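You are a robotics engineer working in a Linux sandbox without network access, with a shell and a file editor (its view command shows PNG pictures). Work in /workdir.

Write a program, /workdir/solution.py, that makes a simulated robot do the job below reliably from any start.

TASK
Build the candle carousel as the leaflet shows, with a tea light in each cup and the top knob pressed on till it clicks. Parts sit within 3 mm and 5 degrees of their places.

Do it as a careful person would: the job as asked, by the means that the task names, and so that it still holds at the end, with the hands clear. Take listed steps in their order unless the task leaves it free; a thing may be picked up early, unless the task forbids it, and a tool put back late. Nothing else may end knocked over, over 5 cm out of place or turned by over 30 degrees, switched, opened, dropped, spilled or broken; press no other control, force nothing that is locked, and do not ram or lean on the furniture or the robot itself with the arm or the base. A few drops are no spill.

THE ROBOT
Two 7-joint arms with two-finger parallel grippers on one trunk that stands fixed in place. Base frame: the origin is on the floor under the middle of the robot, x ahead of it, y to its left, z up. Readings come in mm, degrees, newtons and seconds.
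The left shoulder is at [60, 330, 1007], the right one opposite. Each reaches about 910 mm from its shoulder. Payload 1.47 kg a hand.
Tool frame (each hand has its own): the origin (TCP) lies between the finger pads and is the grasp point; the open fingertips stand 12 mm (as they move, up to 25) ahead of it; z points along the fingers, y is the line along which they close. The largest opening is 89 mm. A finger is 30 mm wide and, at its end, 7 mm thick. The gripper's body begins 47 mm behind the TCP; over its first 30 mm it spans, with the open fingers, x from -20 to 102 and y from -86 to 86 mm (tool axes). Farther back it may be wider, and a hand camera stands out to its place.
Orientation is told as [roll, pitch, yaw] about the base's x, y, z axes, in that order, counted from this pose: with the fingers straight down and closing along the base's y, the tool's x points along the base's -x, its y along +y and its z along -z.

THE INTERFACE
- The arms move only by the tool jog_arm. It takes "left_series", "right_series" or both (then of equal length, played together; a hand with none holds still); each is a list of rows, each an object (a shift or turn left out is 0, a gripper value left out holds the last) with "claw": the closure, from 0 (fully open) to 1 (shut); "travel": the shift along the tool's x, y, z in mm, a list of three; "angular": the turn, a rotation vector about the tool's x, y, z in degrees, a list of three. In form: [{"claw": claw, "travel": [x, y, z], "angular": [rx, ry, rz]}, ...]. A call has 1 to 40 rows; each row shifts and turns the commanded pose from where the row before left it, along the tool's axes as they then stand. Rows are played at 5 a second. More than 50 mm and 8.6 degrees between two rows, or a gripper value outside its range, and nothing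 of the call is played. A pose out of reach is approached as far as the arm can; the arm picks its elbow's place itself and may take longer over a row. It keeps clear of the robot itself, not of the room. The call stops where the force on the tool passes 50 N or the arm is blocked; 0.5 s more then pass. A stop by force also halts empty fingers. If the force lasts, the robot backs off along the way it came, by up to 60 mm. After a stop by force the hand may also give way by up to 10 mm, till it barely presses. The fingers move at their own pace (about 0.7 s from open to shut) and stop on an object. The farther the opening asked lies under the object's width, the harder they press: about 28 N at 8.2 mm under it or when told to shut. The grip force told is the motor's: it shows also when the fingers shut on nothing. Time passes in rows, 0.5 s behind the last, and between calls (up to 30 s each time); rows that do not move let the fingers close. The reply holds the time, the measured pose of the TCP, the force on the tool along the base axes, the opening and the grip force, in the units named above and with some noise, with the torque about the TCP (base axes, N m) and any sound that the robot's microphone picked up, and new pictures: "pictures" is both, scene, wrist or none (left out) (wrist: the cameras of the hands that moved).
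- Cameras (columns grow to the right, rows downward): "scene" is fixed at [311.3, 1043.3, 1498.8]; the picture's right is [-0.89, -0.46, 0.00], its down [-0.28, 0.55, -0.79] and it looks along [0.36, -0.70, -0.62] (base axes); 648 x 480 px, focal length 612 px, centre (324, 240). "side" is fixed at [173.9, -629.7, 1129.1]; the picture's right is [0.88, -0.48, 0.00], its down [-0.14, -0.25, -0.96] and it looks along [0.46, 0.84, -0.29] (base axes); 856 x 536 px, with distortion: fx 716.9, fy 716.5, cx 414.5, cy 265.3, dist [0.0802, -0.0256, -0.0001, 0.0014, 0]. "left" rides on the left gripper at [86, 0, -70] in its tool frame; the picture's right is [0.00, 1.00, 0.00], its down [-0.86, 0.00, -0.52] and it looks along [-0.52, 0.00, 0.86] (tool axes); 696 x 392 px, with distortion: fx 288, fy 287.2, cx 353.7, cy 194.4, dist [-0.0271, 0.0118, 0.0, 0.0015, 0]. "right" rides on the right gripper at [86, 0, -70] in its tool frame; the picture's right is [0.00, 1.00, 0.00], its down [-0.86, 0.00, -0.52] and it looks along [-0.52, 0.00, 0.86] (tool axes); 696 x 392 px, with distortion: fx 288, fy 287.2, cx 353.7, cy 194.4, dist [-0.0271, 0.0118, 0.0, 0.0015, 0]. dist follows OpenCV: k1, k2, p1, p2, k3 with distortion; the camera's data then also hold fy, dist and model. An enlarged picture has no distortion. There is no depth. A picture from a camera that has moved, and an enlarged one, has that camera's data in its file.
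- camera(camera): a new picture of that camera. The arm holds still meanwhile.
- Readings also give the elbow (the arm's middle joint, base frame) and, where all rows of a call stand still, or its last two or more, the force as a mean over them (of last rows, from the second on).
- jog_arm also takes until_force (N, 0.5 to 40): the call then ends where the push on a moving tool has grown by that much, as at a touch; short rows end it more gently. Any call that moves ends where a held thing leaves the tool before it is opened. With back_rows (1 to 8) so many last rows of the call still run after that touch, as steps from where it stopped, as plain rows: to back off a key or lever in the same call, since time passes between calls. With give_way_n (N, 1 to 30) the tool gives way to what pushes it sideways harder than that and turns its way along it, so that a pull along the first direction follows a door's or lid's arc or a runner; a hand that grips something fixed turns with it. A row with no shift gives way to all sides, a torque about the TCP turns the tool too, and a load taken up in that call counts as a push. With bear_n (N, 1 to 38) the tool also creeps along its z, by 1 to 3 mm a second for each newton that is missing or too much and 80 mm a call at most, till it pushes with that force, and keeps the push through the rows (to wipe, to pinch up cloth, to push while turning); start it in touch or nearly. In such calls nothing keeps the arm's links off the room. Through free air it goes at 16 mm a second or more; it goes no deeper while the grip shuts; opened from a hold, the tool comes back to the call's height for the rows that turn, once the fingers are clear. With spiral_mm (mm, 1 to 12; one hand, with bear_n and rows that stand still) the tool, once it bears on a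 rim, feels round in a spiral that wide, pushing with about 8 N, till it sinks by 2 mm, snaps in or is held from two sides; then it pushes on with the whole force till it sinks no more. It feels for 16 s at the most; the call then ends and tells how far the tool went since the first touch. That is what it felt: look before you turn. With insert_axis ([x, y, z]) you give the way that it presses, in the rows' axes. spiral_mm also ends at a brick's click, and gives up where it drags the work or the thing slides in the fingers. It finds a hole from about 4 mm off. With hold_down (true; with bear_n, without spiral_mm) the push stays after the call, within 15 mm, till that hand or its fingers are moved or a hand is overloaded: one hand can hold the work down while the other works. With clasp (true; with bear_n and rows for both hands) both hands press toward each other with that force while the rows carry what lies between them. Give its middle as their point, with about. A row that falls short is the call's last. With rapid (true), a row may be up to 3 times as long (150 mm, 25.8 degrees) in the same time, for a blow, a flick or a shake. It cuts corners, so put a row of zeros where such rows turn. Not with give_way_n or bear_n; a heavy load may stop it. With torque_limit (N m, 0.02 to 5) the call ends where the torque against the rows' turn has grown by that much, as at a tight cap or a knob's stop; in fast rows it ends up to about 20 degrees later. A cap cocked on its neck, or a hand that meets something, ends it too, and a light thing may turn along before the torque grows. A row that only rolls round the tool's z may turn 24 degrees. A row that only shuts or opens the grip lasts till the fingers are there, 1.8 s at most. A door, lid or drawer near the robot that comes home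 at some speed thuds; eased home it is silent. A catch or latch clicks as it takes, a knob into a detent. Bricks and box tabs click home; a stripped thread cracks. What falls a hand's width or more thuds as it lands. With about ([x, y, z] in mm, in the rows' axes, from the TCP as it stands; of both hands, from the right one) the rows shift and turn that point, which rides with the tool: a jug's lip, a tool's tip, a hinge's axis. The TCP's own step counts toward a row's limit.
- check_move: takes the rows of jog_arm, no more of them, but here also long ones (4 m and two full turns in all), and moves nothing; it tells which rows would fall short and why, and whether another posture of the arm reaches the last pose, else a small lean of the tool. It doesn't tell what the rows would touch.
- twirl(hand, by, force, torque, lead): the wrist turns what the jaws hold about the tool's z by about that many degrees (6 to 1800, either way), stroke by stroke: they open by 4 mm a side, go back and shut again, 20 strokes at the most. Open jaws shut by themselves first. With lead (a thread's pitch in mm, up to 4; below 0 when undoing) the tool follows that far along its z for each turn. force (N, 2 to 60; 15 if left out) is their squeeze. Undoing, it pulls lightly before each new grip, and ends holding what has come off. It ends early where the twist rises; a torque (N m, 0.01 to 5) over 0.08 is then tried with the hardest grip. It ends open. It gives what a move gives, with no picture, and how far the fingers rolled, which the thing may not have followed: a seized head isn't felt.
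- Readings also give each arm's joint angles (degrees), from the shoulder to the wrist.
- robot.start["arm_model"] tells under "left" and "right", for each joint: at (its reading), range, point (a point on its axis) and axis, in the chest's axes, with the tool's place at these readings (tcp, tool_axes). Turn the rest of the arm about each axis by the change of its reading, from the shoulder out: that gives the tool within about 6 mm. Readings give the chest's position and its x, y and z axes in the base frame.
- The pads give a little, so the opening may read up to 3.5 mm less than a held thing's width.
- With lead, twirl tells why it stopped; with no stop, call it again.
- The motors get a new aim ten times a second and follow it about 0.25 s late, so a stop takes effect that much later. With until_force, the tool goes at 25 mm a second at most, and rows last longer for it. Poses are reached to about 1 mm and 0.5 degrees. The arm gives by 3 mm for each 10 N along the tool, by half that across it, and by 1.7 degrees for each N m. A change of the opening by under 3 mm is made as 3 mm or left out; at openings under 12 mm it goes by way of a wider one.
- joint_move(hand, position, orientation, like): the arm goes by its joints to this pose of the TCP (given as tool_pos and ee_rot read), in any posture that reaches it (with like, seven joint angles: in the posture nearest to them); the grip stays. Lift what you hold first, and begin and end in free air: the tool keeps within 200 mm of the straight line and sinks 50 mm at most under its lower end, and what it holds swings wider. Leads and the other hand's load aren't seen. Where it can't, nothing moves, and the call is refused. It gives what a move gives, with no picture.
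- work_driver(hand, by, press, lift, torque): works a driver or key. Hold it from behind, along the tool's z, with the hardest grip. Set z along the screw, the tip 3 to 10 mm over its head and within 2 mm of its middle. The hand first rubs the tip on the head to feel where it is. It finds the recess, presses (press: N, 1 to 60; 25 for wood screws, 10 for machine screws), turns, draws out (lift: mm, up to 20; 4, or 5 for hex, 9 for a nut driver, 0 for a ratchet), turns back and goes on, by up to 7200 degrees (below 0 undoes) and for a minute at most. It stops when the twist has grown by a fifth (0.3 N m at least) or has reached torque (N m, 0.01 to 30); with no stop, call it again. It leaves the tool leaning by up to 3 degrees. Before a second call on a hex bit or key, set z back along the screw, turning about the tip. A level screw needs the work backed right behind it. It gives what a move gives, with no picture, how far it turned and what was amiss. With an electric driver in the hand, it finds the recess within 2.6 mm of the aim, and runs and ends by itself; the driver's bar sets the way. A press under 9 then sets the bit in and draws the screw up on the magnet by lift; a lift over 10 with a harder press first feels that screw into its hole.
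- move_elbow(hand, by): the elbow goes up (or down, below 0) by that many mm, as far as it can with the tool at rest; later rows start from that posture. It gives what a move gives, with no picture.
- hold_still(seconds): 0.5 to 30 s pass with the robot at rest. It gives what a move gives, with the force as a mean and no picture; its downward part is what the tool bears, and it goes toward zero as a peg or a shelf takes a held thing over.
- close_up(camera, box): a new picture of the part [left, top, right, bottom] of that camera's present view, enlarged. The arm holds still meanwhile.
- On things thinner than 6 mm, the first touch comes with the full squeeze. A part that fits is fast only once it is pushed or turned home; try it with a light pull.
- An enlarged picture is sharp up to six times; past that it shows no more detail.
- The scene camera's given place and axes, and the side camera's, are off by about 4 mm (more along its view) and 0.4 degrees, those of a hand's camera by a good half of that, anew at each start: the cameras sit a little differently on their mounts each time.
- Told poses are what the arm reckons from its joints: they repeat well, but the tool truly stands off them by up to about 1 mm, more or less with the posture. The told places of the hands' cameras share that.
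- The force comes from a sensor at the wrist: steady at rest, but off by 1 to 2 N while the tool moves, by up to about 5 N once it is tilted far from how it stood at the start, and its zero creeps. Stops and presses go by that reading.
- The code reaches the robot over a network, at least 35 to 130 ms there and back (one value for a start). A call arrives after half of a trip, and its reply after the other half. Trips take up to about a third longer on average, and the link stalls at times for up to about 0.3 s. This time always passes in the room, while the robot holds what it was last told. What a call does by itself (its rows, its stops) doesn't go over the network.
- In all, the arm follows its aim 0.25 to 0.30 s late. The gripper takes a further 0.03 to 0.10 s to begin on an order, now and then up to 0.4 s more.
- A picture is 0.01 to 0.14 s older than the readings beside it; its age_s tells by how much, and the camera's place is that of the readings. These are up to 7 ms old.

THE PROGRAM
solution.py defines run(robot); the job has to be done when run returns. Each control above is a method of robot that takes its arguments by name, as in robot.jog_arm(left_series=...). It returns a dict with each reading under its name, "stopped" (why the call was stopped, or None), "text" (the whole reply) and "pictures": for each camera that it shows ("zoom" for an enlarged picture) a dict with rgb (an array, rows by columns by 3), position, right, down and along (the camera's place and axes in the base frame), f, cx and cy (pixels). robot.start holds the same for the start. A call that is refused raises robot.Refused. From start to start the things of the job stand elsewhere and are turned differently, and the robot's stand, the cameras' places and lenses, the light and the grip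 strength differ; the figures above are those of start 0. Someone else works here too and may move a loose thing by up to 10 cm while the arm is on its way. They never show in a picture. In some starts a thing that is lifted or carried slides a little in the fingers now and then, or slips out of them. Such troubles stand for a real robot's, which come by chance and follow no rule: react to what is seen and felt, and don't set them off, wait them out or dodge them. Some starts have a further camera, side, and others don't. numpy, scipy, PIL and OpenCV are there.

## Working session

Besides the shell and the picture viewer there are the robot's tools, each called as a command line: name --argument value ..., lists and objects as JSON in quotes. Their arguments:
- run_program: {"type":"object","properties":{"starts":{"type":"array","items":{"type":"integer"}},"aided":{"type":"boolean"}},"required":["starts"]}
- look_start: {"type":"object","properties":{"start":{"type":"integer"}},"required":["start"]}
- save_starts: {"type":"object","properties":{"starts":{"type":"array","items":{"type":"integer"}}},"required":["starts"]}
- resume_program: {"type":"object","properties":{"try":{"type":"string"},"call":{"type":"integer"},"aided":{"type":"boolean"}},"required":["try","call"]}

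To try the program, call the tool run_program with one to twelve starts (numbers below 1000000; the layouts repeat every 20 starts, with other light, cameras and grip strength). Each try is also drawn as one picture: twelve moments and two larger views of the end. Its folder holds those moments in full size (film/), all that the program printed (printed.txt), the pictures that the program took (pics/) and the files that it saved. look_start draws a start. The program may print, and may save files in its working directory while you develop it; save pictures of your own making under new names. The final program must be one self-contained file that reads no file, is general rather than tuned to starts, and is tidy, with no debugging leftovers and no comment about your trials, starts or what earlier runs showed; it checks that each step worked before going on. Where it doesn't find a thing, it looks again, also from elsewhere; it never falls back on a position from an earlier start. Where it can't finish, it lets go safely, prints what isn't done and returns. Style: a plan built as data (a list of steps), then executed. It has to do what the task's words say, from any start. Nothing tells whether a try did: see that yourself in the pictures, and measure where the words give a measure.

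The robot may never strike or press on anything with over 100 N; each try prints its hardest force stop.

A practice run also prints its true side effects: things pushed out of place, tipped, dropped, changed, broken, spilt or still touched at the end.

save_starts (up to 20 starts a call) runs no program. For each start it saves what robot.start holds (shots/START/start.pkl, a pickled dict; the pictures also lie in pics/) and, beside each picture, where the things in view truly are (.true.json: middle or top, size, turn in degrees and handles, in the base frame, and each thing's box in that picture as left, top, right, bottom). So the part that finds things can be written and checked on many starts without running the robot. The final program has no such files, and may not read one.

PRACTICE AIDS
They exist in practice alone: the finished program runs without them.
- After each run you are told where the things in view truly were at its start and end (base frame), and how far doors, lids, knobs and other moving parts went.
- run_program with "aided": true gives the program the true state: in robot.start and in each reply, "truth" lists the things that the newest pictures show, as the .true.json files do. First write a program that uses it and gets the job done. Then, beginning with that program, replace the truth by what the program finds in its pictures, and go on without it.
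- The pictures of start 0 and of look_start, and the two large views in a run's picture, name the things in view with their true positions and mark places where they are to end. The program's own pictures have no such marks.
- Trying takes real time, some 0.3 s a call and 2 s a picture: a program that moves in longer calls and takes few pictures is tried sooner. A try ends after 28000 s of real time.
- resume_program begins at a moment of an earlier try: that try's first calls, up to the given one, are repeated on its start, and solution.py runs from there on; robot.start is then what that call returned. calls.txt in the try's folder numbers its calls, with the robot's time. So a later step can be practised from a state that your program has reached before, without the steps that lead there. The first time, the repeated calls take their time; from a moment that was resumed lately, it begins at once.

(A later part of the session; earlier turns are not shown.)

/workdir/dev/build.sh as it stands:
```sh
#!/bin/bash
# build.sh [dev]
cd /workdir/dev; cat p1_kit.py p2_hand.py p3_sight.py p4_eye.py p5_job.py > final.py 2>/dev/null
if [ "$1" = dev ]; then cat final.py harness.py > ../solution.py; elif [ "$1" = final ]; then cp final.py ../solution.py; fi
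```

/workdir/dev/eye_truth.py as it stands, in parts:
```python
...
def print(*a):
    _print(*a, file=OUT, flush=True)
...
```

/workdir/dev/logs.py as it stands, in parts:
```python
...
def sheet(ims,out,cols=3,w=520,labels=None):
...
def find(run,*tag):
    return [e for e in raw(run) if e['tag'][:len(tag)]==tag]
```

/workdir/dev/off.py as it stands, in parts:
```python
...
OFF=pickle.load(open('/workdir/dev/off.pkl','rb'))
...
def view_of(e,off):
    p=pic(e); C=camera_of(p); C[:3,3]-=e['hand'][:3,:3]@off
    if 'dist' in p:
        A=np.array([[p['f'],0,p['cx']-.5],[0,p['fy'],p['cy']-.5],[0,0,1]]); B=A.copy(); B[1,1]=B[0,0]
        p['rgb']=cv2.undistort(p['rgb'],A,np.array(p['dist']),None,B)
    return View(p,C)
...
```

```bash
cd /workdir/dev; cat p2_hand.py
```

```text
# ---------------------------------------------------------------------------- the hand

FULL_OPENING = 88.8
TOOL_TO_HAND = np.diag([1.0, -1.0, -1.0, 1.0])
READING_ZERO = np.diag([-1.0, 1.0, -1.0])
HOUSING = (slab(-27, 27, -50, 50, 47, 70, 13), slab(-31, 31, -50, 50, 70, 95, 17),
           slab(-34, 34, -49, 49, 95, 118, 24), slab(-37.5, 37.5, -48, 48, 118, 150, 32),
           slab(-37.5, 37.5, -37.5, 37.5, 150, 185, 37.5), slab(-10, 10, -52, 52, 150, 180),
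           slab(-120, 46, -46, 46, 185, 290, 46), slab(-57, -32, -17, 17, 82, 120),
           slab(30, 60, -7, 7, 104, 130), slab(58, 82, -7, 7, 88, 114),
           slab(74, 109, -14, 14, 66, 102))


def fingertip(width):
    """How far the fingertips stand ahead of the TCP at this opening."""
    return np.sqrt(55.0 ** 2 - (width / 2 - 8.9) ** 2) - 30.04


def fingers(width):
    tip, half = -fingertip(width), width / 2
    one = np.array([slab(-16, 16, half, half + 7, tip, tip + 40),
                    slab(-8, 8, half + 7, half + 13, tip + 8, tip + 40),
                    slab(-15, 15, half, half + 30, tip + 40, tip + 66),
                    slab(-7, 7, half, min(half + 51, 86), 38, 80)])
    return np.vstack([one, one * [1, -1, 1, 1, 1, 1, 1]])


def grip_for(kind, tilt):
    """The upright part's frame in the frame of a hand that holds it at this tilt."""
    corner = 4.0
    cross = kind.pad_x if kind.period else kind.pad_x * min(1.0, tilt / 12)
    height = kind.pad_low + corner + (16 - corner + cross) * np.sin(np.radians(tilt))
    return frame(cross, 0, corner - fingertip(kind.width), pitch=tilt) @ frame(z=-height)


class Reach:
    """Which stances the left arm takes with its elbow up and its wrist well bent."""
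    UPPER_ARM, FOREARM, FOREARM_SLANT = 297.7, 351.2, 12.75
    WRIST_BACK, WRIST_OFFSET, ROLL_RANGE, LEAST_BEND = 247.0, 76.0, 160.0, 8.0

    def __init__(self, start):
        point = start["arm_model"]["left"]["point"][1]
        self.shoulder = np.array(start["chest position"]) + point @ np.array(start["chest axes"])

    def bearing(self, position):
        return np.degrees(np.arctan2(*(position[:2] - self.shoulder[:2])[::-1]))

    def stance_of(self, matrix):
        bearing = self.bearing(matrix[:3, 3])
        return np.r_[matrix[:3, 3], bearing + wrap(yaw_of(matrix) - bearing),
                     np.degrees([np.arcsin(matrix[2, 0]), np.arctan2(*matrix[2, 1:3])])]

    def spare(self, stance):
        """How far the stance lies within the arm's stretch, wrist bend and roll."""
        back = hand_frame(stance)[:3, 2]
        wrist = stance[:3] + self.WRIST_BACK * back - self.shoulder
        across = wrist - (wrist @ back) * back
        wrist = wrist - self.WRIST_OFFSET * across / norm(across)
        span = norm(wrist)
        cosine = (self.FOREARM ** 2 + span ** 2 - self.UPPER_ARM ** 2) / (2 * self.FOREARM * span)
        slope = np.degrees(np.arccos(np.clip(cosine, -1, 1)) - np.arcsin(wrist[2] / span))
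        roll = stance[3] - self.bearing(stance)
        bend = 90 - slope - self.FOREARM_SLANT - stance[4] * np.cos(np.radians(roll))
        return min(self.UPPER_ARM + self.FOREARM - span, 3 * (bend - self.LEAST_BEND),
                   3 * (self.ROLL_RANGE - abs(roll)))


class Space:
    """The room that the hand, at one opening and with its load, has among the things."""
    NARROW, ROOMY, HORIZON = 4.0, 14.0, 40.0

    def __init__(self, reach, things, width, load=None):
        self.reach = reach
        self.points = np.vstack([np.empty((0, 3))] + [apply(t.pose, t.kind.points) for t in things])
        self.bodies = [(np.vstack([fingers(width), HOUSING]), np.eye(4))]
        if load is not None:
            self.bodies.append((load.kind.prisms, load.place))

    def clearance(self, stance, horizon=ROOMY):
        least = horizon
        for prisms, place in self.bodies:
            points = apply(inverse(hand_frame(stance) @ place), self.points)
            low = (prisms[:, :3] - prisms[:, 3:6]).min(0) - horizon
            high = (prisms[:, :3] + prisms[:, 3:6]).max(0) + horizon
            points = points[((points > low) & (points < high)).all(1)]
            least = distance(prisms, points).min(initial=least)
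        return least

    def ease(self, stances):
        """The least room along these stances, to the things and to the limits of the arm."""
        least = min(self.ROOMY, *(2.0 + self.reach.spare(stance) for stance in stances))
        return least if least < 2 else min(least, *(self.clearance(stance) for stance in stances))

    @staticmethod
    def sweep(a, b):
        """The farthest that a point of the hand travels between two stances."""
        step = abs(b - a)
        return norm(step[..., :3], axis=-1) + step[..., 3:] @ [2.0, 3.5, 3.5]

    def narrowest(self, a, b, floor):
        """The least clearance on the straight way between two stances; 0 if under the floor."""
        length, done, least = max(self.sweep(a, b), 1.0), 0.0, self.ROOMY
        if any(self.reach.spare(a + (b - a) * share) < -1 for share in (0.2, 0.4, 0.6, 0.8)):
            return 0.0
        while done < length:
            room = self.clearance(a + (b - a) * done / length, self.HORIZON)
            least = min(least, room)
            if least < floor:
                return 0.0
            done += max(room - least, 6.0)
        return least

    def route(self, start, goal):
        """Legs (stance, clearance) of a short, roomy way, by places round its two ends."""
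        offsets = np.array(list(itertools.product((0, -60, -130), (0, -80, 80),
                                                  (0, 35, 70, 130, 200), (0,), (0, 16), (0,))))[1:]
        chance = np.random.default_rng(0)
        for _ in range(4):
            nodes = [start, goal]
            for end, offset in itertools.product((start, goal), offsets):
                node = end + np.r_[apply(frame(yaw=self.reach.bearing(end)), offset[:3]), offset[3:]]
                if node[4] <= 36 and self.ease([node]) >= self.NARROW + 3:
                    nodes.append(node)
            legs = self.search(np.array(nodes))
            if legs:
                return legs
            offsets = chance.uniform((-140, -140, 0, -30, -6, 0), (40, 140, 200, 30, 20, 0), (200, 6))
        raise Setback("no free way for the hand")

    def search(self, nodes):
        """The cheapest way from node 0 to node 1. Legs are checked only as they come into play."""
        rooms = np.array([self.clearance(node) for node in nodes])
        room = np.minimum(rooms[:, None], rooms)
        floor = np.clip(room - 1, 0.1, self.NARROW)
        length = self.sweep(nodes[:, None], nodes[None])
        checked = set()
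        while len(checked) < 600:
            cost = np.where(room > 0, 80 + length * (1 + (self.ROOMY - room) ** 2 / 30), np.inf)
            total, onward = dijkstra(cost, indices=1, return_predecessors=True)
            if np.isinf(total[0]):
                break
            way = [0]
            while way[-1] != 1:
                way.append(onward[way[-1]])
            legs = list(zip(way, way[1:]))
            unchecked = [leg for leg in legs if leg not in checked]
            if not unchecked:
                return [(nodes[j], room[i, j]) for i, j in legs]
            for i, j in unchecked:
                ends = nodes[sorted((i, j), key=lambda node: rooms[node])]
                room[i, j] = room[j, i] = self.narrowest(*ends, floor[i, j])
                checked.add((i, j))
        return None


class Arm:
    """The left arm. Rows are relative, so it keeps track of the stance that it has commanded."""
    MOST_ROWS = 40

    def __init__(self, robot):
        self.robot = robot
        self.reach = Reach(robot.start)
        self.read(robot.start)
        self.aim, self.readings = self.pose, 1

    def read(self, reply):
        turn = Rotation.from_euler("xyz", reply["left_ee_rot"], degrees=True).as_matrix()
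        tool = frame(*reply["left_tool_pos"])
        tool[:3, :3] = turn @ READING_ZERO
        self.pose = tool @ TOOL_TO_HAND
        self.width = reply["left_width"]
        self.heard = str(reply.get("heard"))

    @property
    def stance(self):
        return self.reach.stance_of(self.aim)

    @property
    def height(self):
        return self.pose[2, 3]

    def unfold(self, stance):
        """Goes to the stance by the joints, into a posture with the wrist's roll in mid range."""
        turn = Rotation.from_matrix((hand_frame(stance) @ TOOL_TO_HAND)[:3, :3] @ READING_ZERO)
        self.read(self.robot.joint_move(hand="left", position=stance[:3].tolist(),
                                        orientation=turn.as_euler("xyz", degrees=True).tolist(),
                                        like=[0, 0, 0, 120, 0, 40, 0]))
        self.aim, self.readings = self.pose, 1

    def jog(self, rows, **options):
        """Plays the rows and tells why they ended early, if they did."""
        reply = self.robot.jog_arm(left_series=rows, **options)
        self.read(reply)
        return reply["stopped"] or next((key for key in reply if "out of reach" in key), None)

    def play(self, stances, width=None, **options):
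        """Commands one row for each stance."""
        rows, aim = [], self.aim
        for stance in stances:
            step = TOOL_TO_HAND @ inverse(aim) @ hand_frame(stance) @ TOOL_TO_HAND
            turn = Rotation.from_matrix(step[:3, :3]).as_rotvec(degrees=True)
            rows.append({"travel": step[:3, 3].tolist(), "angular": turn.tolist()})
            aim = hand_frame(stance)
        if width is not None:
            rows[0]["claw"] = self.closure(width)
        stop = self.jog(rows, **options)
        self.aim = aim
        return stop

    def move(self, goal, stride=26.0, width=None):
        """A straight, eased move through free air."""
        start = self.stance
        step = goal - start
        count = int(max(norm(step[:3]) / stride, norm(step[3:]) / min(5.4, stride / 3))) + 1
        share = np.arange(1, count + 1) / count
        stances = start + step * (share ** 2 * (3 - 2 * share))[:, None]
        for first in range(0, count, self.MOST_ROWS):
            stop = self.play(stances[first:first + self.MOST_ROWS], width)
            if stop:
                self.aim, self.readings = self.pose, 1
                raise Setback(stop)
        self.readings += 1
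        gain = max(0.2, 1 / self.readings)
        error = inverse(self.aim) @ self.pose
        turn = Rotation.from_matrix(error[:3, :3]).as_rotvec(degrees=True)
        self.aim = self.aim @ nudge(gain * np.r_[error[:3, 3], turn])

    def lower(self, height, force, stride):
        """Goes straight down to this height, or till it meets the force; tells if it met it."""
        start = self.stance
        count = min(int(abs(start[2] - height) / stride) + 1, self.MOST_ROWS)
        stances = np.linspace(start, np.r_[start[:2], height, start[3:]], count + 1)[1:]
        stop = self.play(stances, until_force=force)
        if stop:
            self.aim[2, 3], self.readings = self.height, 0
            if "as much as was asked" not in stop:
                self.aim = self.pose
                raise Setback(stop)
        return bool(stop)

    @staticmethod
    def closure(width):
        return float(np.clip(1 - width / 89.5, 0, 1))

    def grip(self, width):
        self.jog([{"claw": self.closure(width)}])
```

```bash
cd /workdir/dev; cat p3_sight.py
```

```text
# ---------------------------------------------------------------------------- seeing

def plate(half_width, tip, end, inner, outer, rounding):
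    """A flat piece of a finger, with rounded corners at its tip."""
    arc = np.radians(np.linspace(0, 90, 5))
    rim = [(half_width - rounding * (1 - np.cos(a)), tip + rounding * (1 - np.sin(a))) for a in arc]
    return Solid([(side * x, y, z) for x, z in rim + [(half_width, end)]
                  for side in (-1, 1) for y in (inner, outer)])


OPEN_FINGERS = [piece for side in (-1, 1) for piece in
                (plate(16.1, -11.5, 28.3, side * 46.5, side * 51.5, 3.8),
                 plate(14.7, -10.4, 27.1, side * 44.6, side * 46.5, 2.8))]


class View:
    """A picture without distortion, and the frame of the camera that took it."""
    FAINTEST, WEIGHT, GUESSES = 1.0, 40.0, 900

    def __init__(self, picture, camera):
        self.rgb, self.camera = picture["rgb"].astype(np.float32) / 255, camera
        self.into_camera = inverse(camera)
        self.f, self.centre = picture["f"], np.array([picture["cx"], picture["cy"]]) - 0.5
        self.size = np.array(self.rgb.shape[1::-1])

    def project(self, points):
        points = apply(self.into_camera, points)
        return self.centre + self.f * points[..., :2] / np.maximum(points[..., 2:], 1.0)

    def cast(self, pixels, height):
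        """Where the rays through these pixels meet a level plane."""
        rays = np.c_[(pixels - self.centre) / self.f, np.ones(len(pixels))] @ self.camera[:3, :3].T
        return self.camera[:3, 3] + rays * (height - self.camera[2, 3]) / np.minimum(rays[:, 2:], -0.2)

    def mask(self, colour):
        hue, saturation, value = cv2.split(cv2.cvtColor(cv2.blur(self.rgb, (3, 3)), cv2.COLOR_RGB2HSV))
        return (((hue - colour[0]) % 360 <= colour[1] - colour[0]) & (value > 0.2)
                & (colour[2] <= saturation) & (saturation <= colour[3])).astype(np.uint8)

    @cached_property
    def edges(self):
        """At each pixel a vector: the edge's share of the strongest nearby, at twice its angle."""
        lab = cv2.GaussianBlur(cv2.cvtColor(self.rgb, cv2.COLOR_RGB2Lab), (0, 0), 1.0)
        slope = (cv2.Scharr(lab, -1, 1, 0) + 1j * cv2.Scharr(lab, -1, 0, 1)) / 32
        strongest = cv2.dilate((abs(slope) ** 2).sum(2), np.ones((7, 7)))
        edges = (slope ** 2).sum(2) / (cv2.GaussianBlur(strongest, (0, 0), 1.5) + self.FAINTEST ** 2)
        return np.dstack([edges.real, edges.imag]).astype(np.float32)

    def blurred(self, blur):
        return cv2.GaussianBlur(self.edges, (0, 0), blur) * float(np.hypot(1, blur / 1.2))

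    @staticmethod
    def support(edges, pixels, normals):
        """How well the edges bear out each row of pixels with these normals, up to 1."""
        found = cv2.remap(edges, pixels.astype(np.float32), None, cv2.INTER_LINEAR)
        return (found * normals).sum(-1).mean(-1)

    def outline(self, solids, pose, others=(), most=600):
        """Evenly spread points of the edges in sight, their normals, and the share in sight."""
        eye = self.camera[:3, 3]
        pieces = [solid.edges(apply(inverse(pose), eye)) for solid in solids]
        points, steps = (np.vstack(part) for part in zip(*pieces))
        points, steps = apply(pose, points), steps @ pose[:3, :3].T
        along = (self.project(points + steps) - self.project(points)) @ [1, 1j]
        length = np.cumsum(abs(along))
        chosen = np.unique(np.searchsorted(length, np.linspace(0, length[-1], most, endpoint=False)))

        def unhidden(chosen, solids, place, margin):
            back = inverse(place)
            for solid in solids:
                chosen = chosen[~solid.hides(apply(back, points[chosen]), apply(back, eye), margin)]
            return chosen

        chosen = whole = unhidden(chosen, solids, pose, -0.25)
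        pixels = self.project(points[chosen])
        chosen = chosen[((pixels > 4) & (pixels < self.size - 5)).all(1)]
        for other, place in others:
            around = self.project(apply(place, np.vstack([solid.corners for solid in other])))
            if (around.max(0) > pixels.min(0) - 9).all() and (around.min(0) < pixels.max(0) + 9).all():
                chosen = unhidden(chosen, other, place, 1.2)
        normals = -np.exp(2j * np.angle(along[chosen]))
        return points[chosen], np.c_[normals.real, normals.imag], len(chosen) / max(len(whole), 1)

    def fit(self, solids, pose, spread, axes, others=()):
        """The pose near the given one that the edges bear out best, and their support for it.

        The spread tells how far the pose may be off, along and about the axes. The support is
        None if too little of the solids is in sight."""
        def moved(change):
            return axes @ nudge(change * spread) @ inverse(axes) @ pose

        chance, best = np.random.default_rng(0), np.zeros(6)
        for rounds, stride in ((7, 1.3), (5, 0.15), (0, 0)):
            points, normals, share = self.outline(solids, moved(best), others)
            if share < 0.2:
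                return pose, None
            local, pixels = apply(inverse(moved(best)), points), self.project(points)
            slopes = np.array([self.project(apply(moved(best + step), local)) - pixels
                               for step in np.eye(6) / 100]) * 100
            effect = np.sqrt((slopes ** 2).sum(2).mean(1))
            guesses, stride = best[None], np.full(6, stride)
            for _ in range(rounds):
                guesses = chance.normal(chance.choice(guesses, self.GUESSES), stride)
                support = self.support(self.blurred(0.15 * (stride * effect).max()),
                                       pixels + np.tensordot(guesses - best, slopes, 1), normals)
                guesses = guesses[np.argsort((guesses ** 2).sum(1) / 2 - self.WEIGHT * support)[:30]]
                stride = np.clip(guesses.std(0), 0.4 * stride, 0.7 * stride)
            best = guesses[:10].mean(0)
        return moved(best), self.support(self.edges, pixels[None], normals)[0]

    def likely_poses(self, kind, solids, rests, tiles, tile):
        """For each rest and tile of the table, the pose that colour and edges speak for most."""
        edges, mask = self.blurred(1.5), self.mask(kind.colour).astype(np.float32)
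        main = kind.body[0].points
        spots = (main[::len(main) // 16] + main.mean(0)) / 2
        shifts = np.array(list(itertools.product(*[np.arange(-tile / 2, tile / 2, 2)] * 2, [0])))
        for rest, middle in itertools.product(rests, tiles):
            pose = frame(*middle) @ rest
            pixels = self.project(apply(pose, spots) + shifts[:, None]).astype(np.float32)
            colour = cv2.remap(mask, pixels, None, cv2.INTER_NEAREST).mean(1)
            fitting = colour > 0.6
            if fitting.any():
                points, normals, share = self.outline(solids, pose, most=200)
                if share > 0.4:
                    pixels = self.project(points + shifts[fitting, None])
                    score = self.support(edges, pixels, normals) * colour[fitting]
                    yield score.max(), frame(*shifts[fitting][score.argmax()]) @ pose
```

```bash
cd /workdir/dev; cat old/job.py; cat old/eye_truth.py
```

```text
# ---------------------------------------------------------------------------- the job

SEATS = {POST: (BASE, [frame()]),
         TREE: (BASE, [frame(y=y) for y in (-74, 74)]),
         CUP: (BASE, [frame(x, y, -5) for x in (-45, 45) for y in (-45, 45)]),
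         LIGHT: (CUP, [frame(z=1)]),
         HUB: (POST, [frame(z=155, yaw=30)]),
         BLADE: (HUB, [frame(z=14, yaw=yaw) @ frame(x=30) for yaw in range(0, 360, 60)]),
         KNOB: (HUB, [frame(z=14)])}
LIFT = {POST: 90, TREE: 65, CUP: 45, LIGHT: 45, HUB: 45, BLADE: 45, KNOB: 45}
PEEK = {POST: (0, 0, 22), TREE: (0, 0, 22), CUP: (0, 0, 25), LIGHT: (0, 0, 30), HUB: (-50, 0, 45),
        BLADE: (0, 22, 42), KNOB: (-25, 0, 35)}


class Builder:
    def __init__(self, robot):
        self.robot = robot
        self.arm = Arm(robot)
        self.reach = self.arm.reach
        self.eye = Eye(robot, self.arm)
        self.things = []

    @property
    def held(self):
        return next((thing for thing in self.things if thing.host is self.arm), None)

    def space(self, width, without=(), load=None):
        things = [t for t in self.things if t.host is not self.arm and t not in without]
        return Space(self.reach, things, width, load)

    def travel(self, goal):
        t0 = time.time()
        legs = self.space(self.arm.width, load=self.held).route(self.arm.stance, goal)
        print("    route", np.array([room for _, room in legs]), round(time.time() - t0, 1))
        for stance, room in legs:
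            self.arm.move(stance, stride=max(8.0, 1.85 * room))

    def begin(self):
        start = self.robot.start
        self.robot.joint_move(hand="right", position=[400, -650, 1050], orientation=[0, 0, -45], like=start["right_joint angles"])
        self.arm.unfold(np.r_[self.reach.shoulder + [540, -50, 0], 0, 31])
        self.eye.calibrate()
        self.arm.grip(FULL_OPENING)
        self.things = self.eye.survey()

    def next_seat(self, kind):
        host_kind, seats = SEATS[kind]
        taken = [(t.host, t.seat) for t in self.things if t.kind is kind]
        hosts = [t for t in self.things if t.kind is host_kind and (t.seat is not None or t is self.things[0])]
        free = [(host, i) for host in hosts for i in range(len(seats)) if (host, i) not in taken]
        spot = lambda seat: (seat[0].pose @ seats[seat[1]])[:3, 3]
        if kind is not BLADE:
            return max(free, key=lambda seat: norm(spot(seat) - self.reach.shoulder))
        store = np.mean([t.position for t in self.things if t.kind is kind and t.seat is None], axis=0)
        return max(free, key=lambda seat: ((seat[0], (seat[1] + 3) % 6) in taken, norm(spot(seat) - store)))

    def best_stance(self, kind, pose, grip, space, rise):
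        """The roomiest stance that holds a part of this kind at this pose, with its ease."""
        bearing = self.reach.bearing(pose[:3, 3])
        if kind.period:
            yaws = yaw_of(pose) + np.arange(0, 360, kind.period)
        else:
            yaws = bearing + np.arange(-160, 161, 4)
        best = (-np.inf, None)
        for yaw in sorted(yaws, key=lambda yaw: abs(wrap(yaw - bearing))):
            stance = self.reach.stance_of(upright(pose, yaw) @ inverse(grip))
            ease = space.ease([shifted(stance, up=up) for up in np.linspace(0, rise, 3)])
            if ease - abs(wrap(yaw - bearing)) / 80 * (not kind.period) > best[0]:
                best = (ease - abs(wrap(yaw - bearing)) / 80 * (not kind.period), stance)
            if best[0] >= Space.ROOMY - abs(wrap(yaw - bearing)) / 80:
                break
        return best

    def supports(self, host):
        return [host, host.host] if host.kind in (CUP, HUB) else [host]

    def choose(self, kind, parts, host, seat):
        target = host.pose @ SEATS[kind][1][seat]
        width = kind.width + kind.gape
        space = self.space(kind.width + kind.let_go, self.supports(host))
        options = []
        for rank, tilt in enumerate(kind.tilts):
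            grip = grip_for(kind, tilt)
            placing = self.best_stance(kind, target, grip, space, kind.depth + 20)[0]
            for part in parts:
                picking, stance = self.best_stance(kind, part.pose, grip, self.space(width, [part]), LIFT[kind])
                score = min(picking, placing, 8) - 0.4 * rank - norm(part.position - target[:3, 3]) / 100
                options.append((score, min(picking, placing), part, tilt))
        score, ease, part, tilt = max(options, key=lambda option: option[0])
        print(kind.name, "from", part.position, "to", target[:3, 3], "tilt", tilt, "ease", round(ease, 1), "t", self.arm.reply["clock"])
        if ease < 1:
            raise Setback("no grip")
        return part, tilt

    def pick(self, part, tilt):
        kind, arm = part.kind, self.arm
        grip, width = grip_for(kind, tilt), min(kind.width + kind.gape, FULL_OPENING)
        for _ in range(3):
            stance = self.best_stance(kind, part.pose, grip, self.space(width, [part]), LIFT[kind])[1]
            self.travel(shifted(stance, up=LIFT[kind]))
            if abs(arm.width - width) > 3:
                arm.grip(width)
            before = part.position
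            self.eye.measure(part, self.things, "hover")
            if norm(part.position - before) < 6:
                break
        stance = self.reach.stance_of(upright(part.pose, stance[3]) @ inverse(grip))
        arm.move(shifted(stance, up=kind.top - kind.pad_low + 8), stride=14)
        if arm.lower(stance[2], force=8, stride=5):
            raise Setback("touched on the way down")
        if kind is not BLADE:
            part.place = upright(part.pose, stance[3])
        arm.grip(max(kind.width - 9, 0))
        print("    gripped", arm.width, arm.force, np.round(arm.reply["left_joint angles"]))
        if abs(arm.width - kind.width) > 3.5:
            raise Setback("not gripped")
        part.place, part.host = inverse(arm.pose) @ part.pose, arm
        self.eye.measure(part, self.things, "gripped")
        arm.move(shifted(arm.stance, up=16), stride=4)
        arm.move(shifted(arm.stance, up=29), stride=14)

    def stance_over(self, part, target, heading):
        grip, tip = part.place, [0, 0, part.kind.tip]
        stance = self.reach.stance_of(upright(target, heading) @ inverse(grip))
        stance[:3] += apply(target, tip) - apply(hand_frame(stance) @ grip, tip)
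        return stance

    def place(self, part, host, seat):
        kind, arm = part.kind, self.arm
        local = SEATS[kind][1][seat]
        space = self.space(kind.width + kind.let_go, self.supports(host))
        ease, stance = self.best_stance(kind, host.pose @ local, part.place, space, kind.depth + 20)
        print("    place", stance, round(ease, 1))
        ahead, side, up = PEEK[kind]
        space = self.space(arm.width, load=part)
        peeks = [shifted(stance, ahead, sign * side, up) + [0, 0, 0, 0, tilt] for tilt in (0, 6, 12) for sign in (1, -1)]
        self.travel(max(peeks, key=lambda peek: min(space.ease([peek]), 6)))
        self.eye.measure(part, self.things, "held")
        self.eye.measure(host, self.things, "host")
        target = host.pose @ local
        heading = stance[3] + (wrap(yaw_of(target) - stance[3], kind.period) if kind.period else 0)
        stance = self.stance_over(part, target, heading)
        short = max(0.0, kind.depth - kind.pad_low + 0.5) if kind is LIGHT else -1.0
        arm.move(shifted(stance, up=kind.depth + 10), stride=10)
        arm.move(shifted(stance, up=kind.depth + 3), stride=4)
        print("    entry error", arm.pose[:3, 3] - shifted(stance, up=kind.depth + 3)[:3], np.round(arm.reply["left_joint angles"]), arm.force)
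        for force in (6, 12):
            met = arm.lower(stance[2] + short, force=force, stride=1.5)
            gap = arm.height - stance[2] - max(short, 0)
            print("    lowered", met, "gap", round(gap, 1), arm.pose[:2, 3] - stance[:2], arm.force, self.extras())
            if gap < 1.5:
                break
        if kind is KNOB:
            for force in (15, 25, 35):
                met = arm.lower(stance[2] - 8, force=force, stride=1.0)
                print("    pressed", force, met, "gap", round(arm.height - stance[2], 1), arm.force, self.extras())
        self.eye.measure(part, self.things, "seated")
        arm.grip(min(kind.width + kind.let_go, FULL_OPENING))
        part.host, part.seat = host, seat
        part.put(upright(target, heading) if kind.period else target)
        arm.move(shifted(arm.stance, up=max(kind.top - kind.pad_low + 12, 30)), stride=10)
        self.eye.measure(part, self.things, "placed")
        if kind is BLADE:
            self.eye.measure(host, self.things, "after")

    def extras(self):
        return {k: v for k, v in self.arm.reply.items() if not k.startswith(("left_", "right_", "chest", "stopped", "left joints")) and k not in ("text", "pictures", "clock", "truth")}

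    def fit(self, kind):
        host, seat = self.next_seat(kind)
        part, tilt = self.choose(kind, [t for t in self.things if t.kind is kind and t.seat is None], host, seat)
        self.pick(part, tilt)
        self.place(part, host, seat)


def run(robot):
    b = Builder(robot)
    try:
        b.begin()
        order = [b.things[i] for i in (1, 2, 3, 6, 10, 7, 11, 8, 12, 9, 13, 4, 14, 15, 16, 17)]
        for kind in KINDS[1:]:
            for _ in range(kind.count):
                for attempt in range(3):
                    try:
                        b.fit(kind)
                        break
                    except Setback as trouble:
                        print("SETBACK", trouble, b.arm.reply["clock"], b.arm.stance, b.extras(), "held", b.held and b.held.kind.name)
                        lost = b.held
                        b.eye.log(robot.camera(camera="left"), "left", ("trouble",), b.things)
                        if lost:
                            b.things[b.things.index(lost)] = Thing(BASE, frame(2000, 0, 0), None, None)
                            b.things[-1:] = b.things[-1:]
                        else:
                            b.arm.move(shifted(b.arm.stance, up=40))
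                        b.travel(np.r_[b.reach.shoulder + [540, -50, 0], 0, 31])
                        b.arm.grip(FULL_OPENING)
                        b.eye.log(robot.camera(camera="left"), "left", ("survey",), b.things)
                        r = robot.camera(camera="scene")
                        b.eye.log(r, "scene", ("scene",), b.things)
                        if len(r["truth"]) == 16:
                            for t, tr in zip(order, r["truth"]):
                                d = tr["centre"] - apply(t.pose, CENTRE[t.kind.name][1])
                                if t is lost:
                                    print("LOST", tr)
                                elif norm(d) > 4:
                                    print("MOVED", tr, d)
                                    t.put(frame(*d) @ t.pose)
                        if lost:
                            if kind in (POST, HUB):
                                return
                            break
                    except ValueError:
                        break
        b.travel(np.r_[b.reach.shoulder + [480, -50, 40], 0, 31])
        print("END", b.arm.reply["clock"])
    finally:
        pickle.dump(LOG, open("log.pkl", "wb"))


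import pickle, time
np.set_printoptions(precision=1, suppress=True, linewidth=170)
LOG = []
OUT = open('out.txt', 'w')
_print = print
def print(*a):
    _print(*a, file=OUT, flush=True)
CENTRE = {"post": ("carousel post", [0, 0, 83.5]), "tree": ("wooden tree", [0, 0, 22.5]), "cup": ("candle cup", [0, 0, 6.5]),
          "tea light": ("tea light", [0, 0, 8]), "hub": ("fan hub", [0, 0, 7]), "blade": ("fan blade", [38, 0, 4]), "knob": ("knob", [0, 0, 11]), "base": ("base", [0, 0, -9])}


class Eye:
    def __init__(self, robot, arm):
        self.robot, self.arm = robot, arm
        self.lens = robot.start["pictures"]["left"]
        c = self.lens
        T = np.eye(4); T[:3, :3] = np.c_[c["right"], c["down"], c["along"]]; T[:3, 3] = c["position"]
        self.mount = inverse(arm.pose) @ T

    def zoom(self, points, tag, things=()):
        c = self.lens
        P = apply(inverse(self.arm.pose @ self.mount), points)
        u = P[:, :2] / P[:, 2:] * c["f"] + [c["cx"], c["cy"]]
        size = np.array(c["rgb"].shape[1::-1])
        scale = np.clip(((u.max(0) - u.min(0)) / size).max(), 1 / 5, 1)
        mid = np.clip((u.max(0) + u.min(0)) / 2, size * scale / 2, size * (1 - scale / 2))
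        r = self.robot.close_up(camera="left", box=[int(v) for v in np.r_[mid - size * scale / 2, mid + size * scale / 2]])
        self.log(r, "zoom", tag, things)
        return r

    def log(self, r, cam, tag, things):
        pic = dict(r["pictures"][cam]); pic["rgb"] = cv2.imencode(".png", pic["rgb"][:, :, ::-1])[1]
        ix = {id(t): i for i, t in enumerate(things)}
        LOG.append(dict(tag=tag, pic=pic, hand=self.arm.pose, width=self.arm.width, truth=r.get("truth"), clock=self.arm.reply["clock"],
                        things=[(t.kind.name, t.place.copy(), "hand" if t.host is self.arm else ix.get(id(t.host)), t.seat) for t in things]))

    def calibrate(self):
        for w in (88.8, 50, 16):
            self.arm.grip(w)
            self.zoom(apply(self.arm.pose, np.vstack([outline(p) for p in fingers(w)[[0, 4]] * [1, 1, 1, 1.2, 3, 1.1, 1]])), ("fingers", w))

    def survey(self):
        self.log(self.robot.camera(camera="left"), "left", ("survey",), [])
        T = lambda k, *a, **kw: Thing(k, frame(*a, **kw))
        return ([T(BASE, 725, 250, 744), T(POST, 795, 95, 740), T(TREE, 795, 17, 738), T(TREE, 795, -47, 738), T(HUB, 695, 605, 738, 30), T(KNOB, 589, 250, 726)]
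                + [T(CUP, 705, y, 726) for y in (100, 25, -50, -125)] + [T(LIGHT, 615, y, 726) for y in (100, 25, -50, -125)]
                + [T(BLADE, x, y, 740, 0, 3) for x in (580.1, 710.1) for y in (395, 463, 531)])

    def measure(self, thing, things, tag=""):
        pts = apply(thing.pose, np.vstack([outline(p + [0, 0, 0, 8, 8, 0, 0]) for p in thing.kind.prisms]))
        r = self.zoom(pts, (tag, things.index(thing)), things)
        name, c = CENTRE[thing.kind.name]
        mine = apply(thing.pose, c)
        tr = r.get("truth") or []
        tr = [t for t in (tr["things"] if isinstance(tr, dict) else tr) if name in t["name"]]
        if not tr or things.index(thing) in (18, 19):
            print("   ", tag, thing.kind.name, "no truth")
            return True
        t = min(tr, key=lambda t: norm(mine - t["centre"]))
        d = np.array(t["centre"]) - mine
        if norm(d) > 30:
            print("   ", tag, thing.kind.name, "far", d)
            return True
        print("   ", tag, thing.kind.name, "truth-mine", d, "yaw", t["yaw"], round(yaw_of(thing.pose), 1), "tilt", t["tilt"])
        if norm(d) > 2.5:
            thing.put(frame(*d) @ thing.pose)
        if thing.kind is HUB and thing.seat is not None:
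            thing.put(upright(thing.pose, yaw_of(thing.pose) + wrap(t["yaw"] - yaw_of(thing.pose), 60)))
            if norm(d) > 1.3:
                print("HUB OFF")
        return True
```

```bash
cd /workdir/dev; cat off.py logs.py fake.py t7.py t8.py t10.py; ls /workdir /workdir/runs | head -100; ls /workdir/shots | head -30
```

```text
import os; os.environ['OMP_NUM_THREADS']='1'; os.environ['OPENBLAS_NUM_THREADS']='1'
from final import *; from logs import *; import time, sys
cv2.setNumThreads(1); np.set_printoptions(precision=2, suppress=True, linewidth=170)
K={k.name:k for k in (BASE,POST,TREE,CUP,LIGHT,HUB,BLADE,KNOB)}
OFF=pickle.load(open('/workdir/dev/off.pkl','rb'))
def camera_of(p):
    T = np.eye(4); T[:3, :3] = np.c_[p["right"], p["down"], p["along"]]; T[:3, 3] = p["position"]
    u, _, vt = np.linalg.svd(T[:3, :3]); T[:3, :3] = u @ vt
    return T
def poses_of(e):
    T = e['things']
    def pose(i):
        name, place, host, seat = T[i]
        return place if host is None else (e['hand'] if host == 'hand' else pose(host)) @ place
    return [pose(i) for i in range(len(T))]
def view_of(e,off):
    p=pic(e); C=camera_of(p); C[:3,3]-=e['hand'][:3,:3]@off
    if 'dist' in p:
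        A=np.array([[p['f'],0,p['cx']-.5],[0,p['fy'],p['cy']-.5],[0,0,1]]); B=A.copy(); B[1,1]=B[0,0]
        p['rgb']=cv2.undistort(p['rgb'],A,np.array(p['dist']),None,B)
    return View(p,C)
def others_of(e,i,P):
    return [([Solid(corners_of(p)) for p in fingers(e['width'])],e['hand'])]+[(K[t[0]].body,P[k]) for k,t in enumerate(e['things']) if k!=i]
def draw(view, solids, pose, others=(), s=2, im=None, crop=False, gamma=1):
    if im is None: im = cv2.resize((view.rgb**gamma*255).astype(np.uint8), None, fx=s, fy=s, interpolation=cv2.INTER_CUBIC)
    P, N, _ = view.outline(solids, pose, others)
    if not len(P): return im
    U = view.project(P); sup = view.support(view.edges,U[:,None], N[:,None])
    for u, q in zip((U + .5) * s - .5, sup):
        cv2.circle(im, tuple(np.round(u * 16).astype(int)), 12, (0, 0, 255) if q > .4 else (255, 0, 255), -1, cv2.LINE_AA, 4)
    if crop:
        lo = np.maximum((U.min(0) - 15) * s, 0).astype(int); hi = ((U.max(0) + 15) * s).astype(int)
        im = im[lo[1]:hi[1], lo[0]:hi[0]]
    return im
import pickle, cv2, numpy as np
def load(run):
    L=pickle.load(open(f'/workdir/runs/{run}/log.pkl','rb'))
    for e in L:
        if 'pic' in e and e['pic']['rgb'].ndim<3: e['pic']['rgb']=cv2.imdecode(e['pic']['rgb'],1)[:,:,::-1].copy()
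    return L
def sheet(ims,out,cols=3,w=520,labels=None):
    ims=[cv2.resize(i,(w,int(i.shape[0]*w/i.shape[1])),interpolation=cv2.INTER_AREA) for i in ims]
    H=max(i.shape[0] for i in ims); rows=(len(ims)+cols-1)//cols
    M=np.zeros((H*rows,w*cols,3),np.uint8)
    for k,i in enumerate(ims):
        i=i.copy()
        if labels: cv2.putText(i,str(labels[k]),(3,14),0,.45,(255,0,255),1)
        M[H*(k//cols):H*(k//cols)+i.shape[0],w*(k%cols):w*(k%cols+1)]=i
    cv2.imwrite(out,M[:,:,::-1])
RUNS=['011_start0','012_start1','012_start2']+[f'013_start{i}' for i in range(3,8)]+[f'014_start{i}' for i in range(8,20)]
_C={}
def raw(run):
    if run not in _C: _C[run]=pickle.load(open(f'/workdir/runs/{run}/log.pkl','rb'))
    return _C[run]
def pic(e):
    p=dict(e['pic'])
    if p['rgb'].ndim<3: p['rgb']=cv2.imdecode(p['rgb'],1)[:,:,::-1].copy()
    return p
def find(run,*tag):
    return [e for e in raw(run) if e['tag'][:len(tag)]==tag]
"""A kinematic stand-in for the robot: checks the planning without the simulator."""
import pickle, sys, numpy as np, time
sys.path.insert(0,'/workdir')
import solution as S
from scipy.spatial.transform import Rotation
class Fake:
    class Refused(Exception): pass
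    def __init__(s):
        s.start=pickle.load(open('/workdir/shots/0/start.pkl','rb')); s.T=np.eye(4); s.w=88.8; s.t=0
    def reply(s):
        r=dict(s.start); r['left_tool_pos']=s.T[:3,3].tolist(); r['left_ee_rot']=Rotation.from_matrix(s.T[:3,:3]@S.READING_ZERO).as_euler('xyz',degrees=True).tolist()
        r['left_width']=s.w; r['clock']=round(s.t,1); r['pictures']={'zoom':s.start['pictures']['left'],'left':s.start['pictures']['left']}; r.pop('arm_model'); return r
    def joint_move(s,hand,position,orientation,like):
        if hand=='left': s.T[:3,3]=position; s.T[:3,:3]=Rotation.from_euler('xyz',orientation,degrees=True).as_matrix()@S.READING_ZERO
        return s.reply()
    def jog_arm(s,left_series,**k):
        assert len(left_series)<=40
        for row in left_series:
            D=np.eye(4); D[:3,3]=row.get('travel',[0,0,0]); D[:3,:3]=Rotation.from_rotvec(row.get('angular',[0,0,0]),degrees=True).as_matrix()
            assert np.linalg.norm(D[:3,3])<=50 and np.linalg.norm(row.get('angular',[0,0,0]))<=8.6,row
            s.T=s.T@D; s.t+=.2
            if 'claw' in row:
                w=89.5*(1-row['claw']); s.w=min(w,88.8) if w>s.w or not any(abs(w-max(k.width-9,0))<.01 for k in S.KINDS[1:]) else w+9
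        s.t+=.6; return s.reply()
    def camera(s,camera): return s.reply()
    def close_up(s,camera,box): return s.reply()
t=time.time(); S.run(Fake()); print('cpu',time.time()-t)
from off import *
from multiprocessing import Pool
def one(r):
    res=[]; est={}
    for n,e in enumerate(raw(r)):
        tag=e['tag'][0]
        if tag not in('hover','held','host','seated','placed'): continue
        i=e['tag'][1]; P=poses_of(e); k=K[e['things'][i][0]]; v=view_of(e,OFF[r]); O=others_of(e,i,P)
        held=e['things'][i][2]=='hand'; solids=k.body+k.marks+(k.peg if tag=='held' else ())
        if held: sp=np.array([1.5,.5,1.5,.5,2.5,.7 if k.period else 0]); axes=e['hand']
        else:
            t={HUB:1,BLADE:1.5}.get(k,.3) if tag!='placed' else 2
            sp=np.array([1.5,1.5,1,t,t,{BASE:.5,HUB:3,BLADE:2}.get(k,0)]); axes=P[i]
        T,q=v.fit(solids,P[i],sp,axes,O)
        # false place
        F=frame(*(upright(e['hand'])[:3,:3]@[12,9,0]))@P[i]
        _,qf=v.fit(solids,F,sp*[1.5,1.5,1,1,1,1],frame(*(F-P[i])[:3,3])@axes,O) if tag in('hover','placed') else (0,None)
        res.append(dict(r=r,n=n,tag=tag,i=i,k=k.name,T=T,T0=P[i],q=q,qf=qf,hand=e['hand'],th=e['things']))
    return res
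if __name__=='__main__':
    t=time.time(); R=sum(Pool(2).map(one,[r for r in RUNS if r!='014_start18']),[]); pickle.dump(R,open('/tmp/R.pkl','wb')); print(time.time()-t)
from off import *
R=pickle.load(open('/tmp/R.pkl','rb'))
for k in K:
  for tag in ('hover','held','host','seated','placed'):
    X=[x for x in R if x['k']==k and x['tag']==tag]
    if not X: continue
    q=np.array([x['q'] for x in X if x['q'] is not None]); qf=np.array([x['qf'] for x in X if x['qf'] is not None])
    D=np.array([np.r_[(x['T'][:3,3]-x['T0'][:3,3]),Rotation.from_matrix(x['T'][:3,:3]@x['T0'][:3,:3].T).as_rotvec(degrees=True)].reshape(2,3)@upright(x['hand'])[:3,:3] for x in X]).reshape(-1,6)
    print(k[:5].ljust(5),tag.ljust(6),len(X),len(X)-len(q),'q',np.percentile(q,[0,5,50]) if len(q) else '','false',np.percentile(qf,[50,100]) if len(qf) else '','med',np.median(D,0).round(1),'sd',D.std(0).round(1))
print('seat residual: seated part minus seat from host picture (hand axes)')
for k in K.values():
    if k is BASE: continue
    D=[];W=[]
    for a,b,c,d in zip(R,R[1:],R[2:],R[3:]):
        if (a['tag'],b['tag'],c['tag'],d['tag'])==('held','host','seated','placed') and a['k']==k.name and b['q']:
            seat=b['T']@SEATS[k][1][d['th'][d['i']][3]]
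            inhand=c['hand']@inverse(a['hand'])@a['T']
            U=upright(c['hand'])[:3,:3]
            D.append(np.r_[(apply(inhand,k.tip)-apply(seat,k.tip))@U,(c['T'][:3,3]-seat[:3,3])@U,(d['T'][:3,3]-seat[:3,3])@U]); W.append(a['r'])
    D=np.array(D); print(k.name,len(D)); print('   med',np.median(D,0)); print('   mad',1.48*np.median(abs(D-np.median(D,0)),0)); print('   max',abs(D).max(0),W[abs(D[:,6:]).max(1).argmax()])
from off import *
from multiprocessing import Pool
VAR={'16':(19.05,19.05,16),'15.5':(19.05,19.05,15.5),'15':(19.05,19.05,15),'16s':(18.95,18.8,16),'15.5s':(18.95,18.95,15.5)}
def one(r):
    out={}
    for tag in ('hover','gripped','held','seated','placed'):
      for e in [e for e in raw(r) if e['tag'][0]==tag and e['things'][e['tag'][1]][0]=='tea light'][:4]:
        i=e['tag'][1]; P=poses_of(e); v=view_of(e,OFF[r]); O=others_of(e,i,P)
        for name,(a,b,h) in VAR.items():
            T,q=v.fit((lathe((b,0),(a,h)),),P[i],np.array([1.5,1.5,1.5,1,2,0]),upright(e['hand'])@frame()*0+upright(P[i],yaw_of(e['hand']))@frame(z=13),O)
            U=upright(e['hand'])[:3,:3]
            out.setdefault((name,tag),[]).append(np.r_[(T[:3,3]-P[i][:3,3])@U,Rotation.from_matrix(T[:3,:3]@P[i][:3,:3].T).as_rotvec(degrees=True)@U[:,1],q])
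    return out
if __name__=='__main__':
    R=Pool(2).map(one,RUNS[1:18:2])
    for k in sorted(R[0]): print(k,np.median(np.vstack([o[k] for o in R if k in o]),0))
/workdir:
dev
pics
runs
shots
solution.py
start0

/workdir/runs:
002_start0
003_start0
004_start0
005_start0
006_start1
007_start0
008_start0
009_start2
010_start0
011_start0
012_start1
012_start2
013_start3
013_start4
013_start5
013_start6
013_start7
013_start8
014_start10
014_start11
014_start12
014_start13
014_start14
014_start15
014_start16
014_start17
014_start18
014_start19
014_start8
014_start9
0
1
10
11
12
13
14
15
16
17
18
19
2
3
4
5
6
7
8
9
```

View /workdir/start0/pics/000_scene.png

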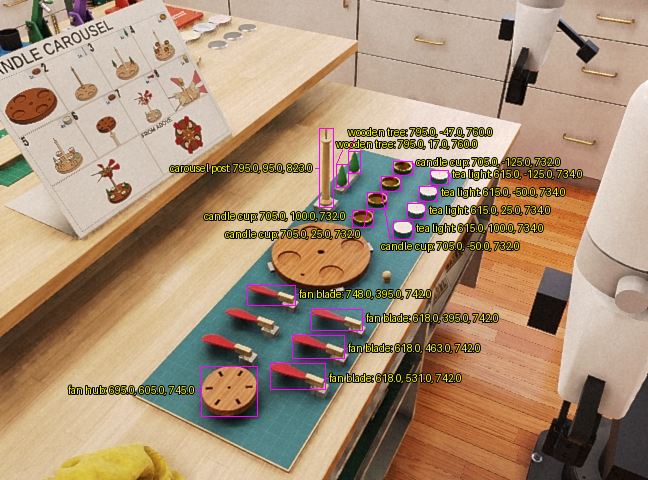

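View /workdir/start0/pics/000_side.png

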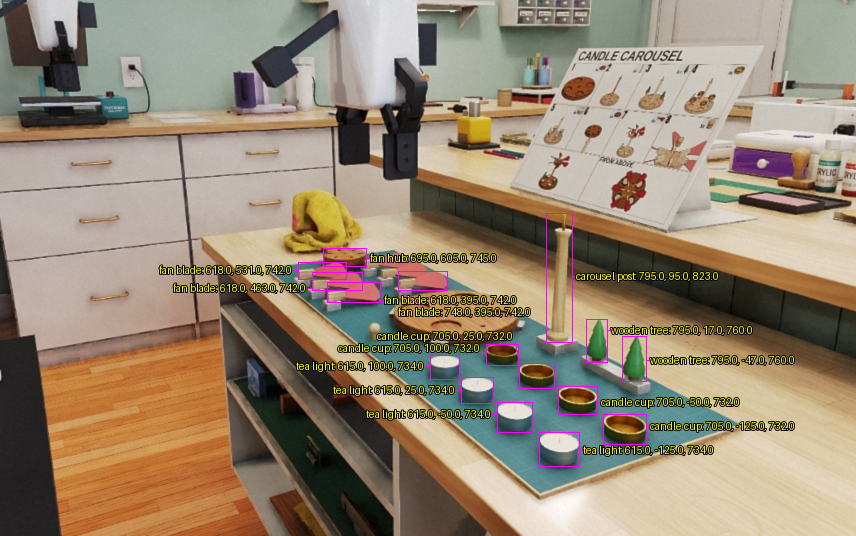

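```bash
cd /workdir/dev; ./build.sh; cat > t11.py <<'E'
from off import *
ims=[]
for r,k in (('011_start0',0),('014_start18',1),('014_start8',1),('014_start9',1)):
    e=find(r,'survey')[k]; v=view_of(e,OFF[r]); ims.append((v.rgb*255).astype(np.uint8))
sheet(ims,'/tmp/a.png',cols=2,w=900)
print(pic(e).keys())
E
python t11.py
```

```text
dict_keys(['position', 'right', 'down', 'along', 'f', 'cx', 'cy', 'fy', 'dist', 'model', 'age_s', 'rgb'])
```

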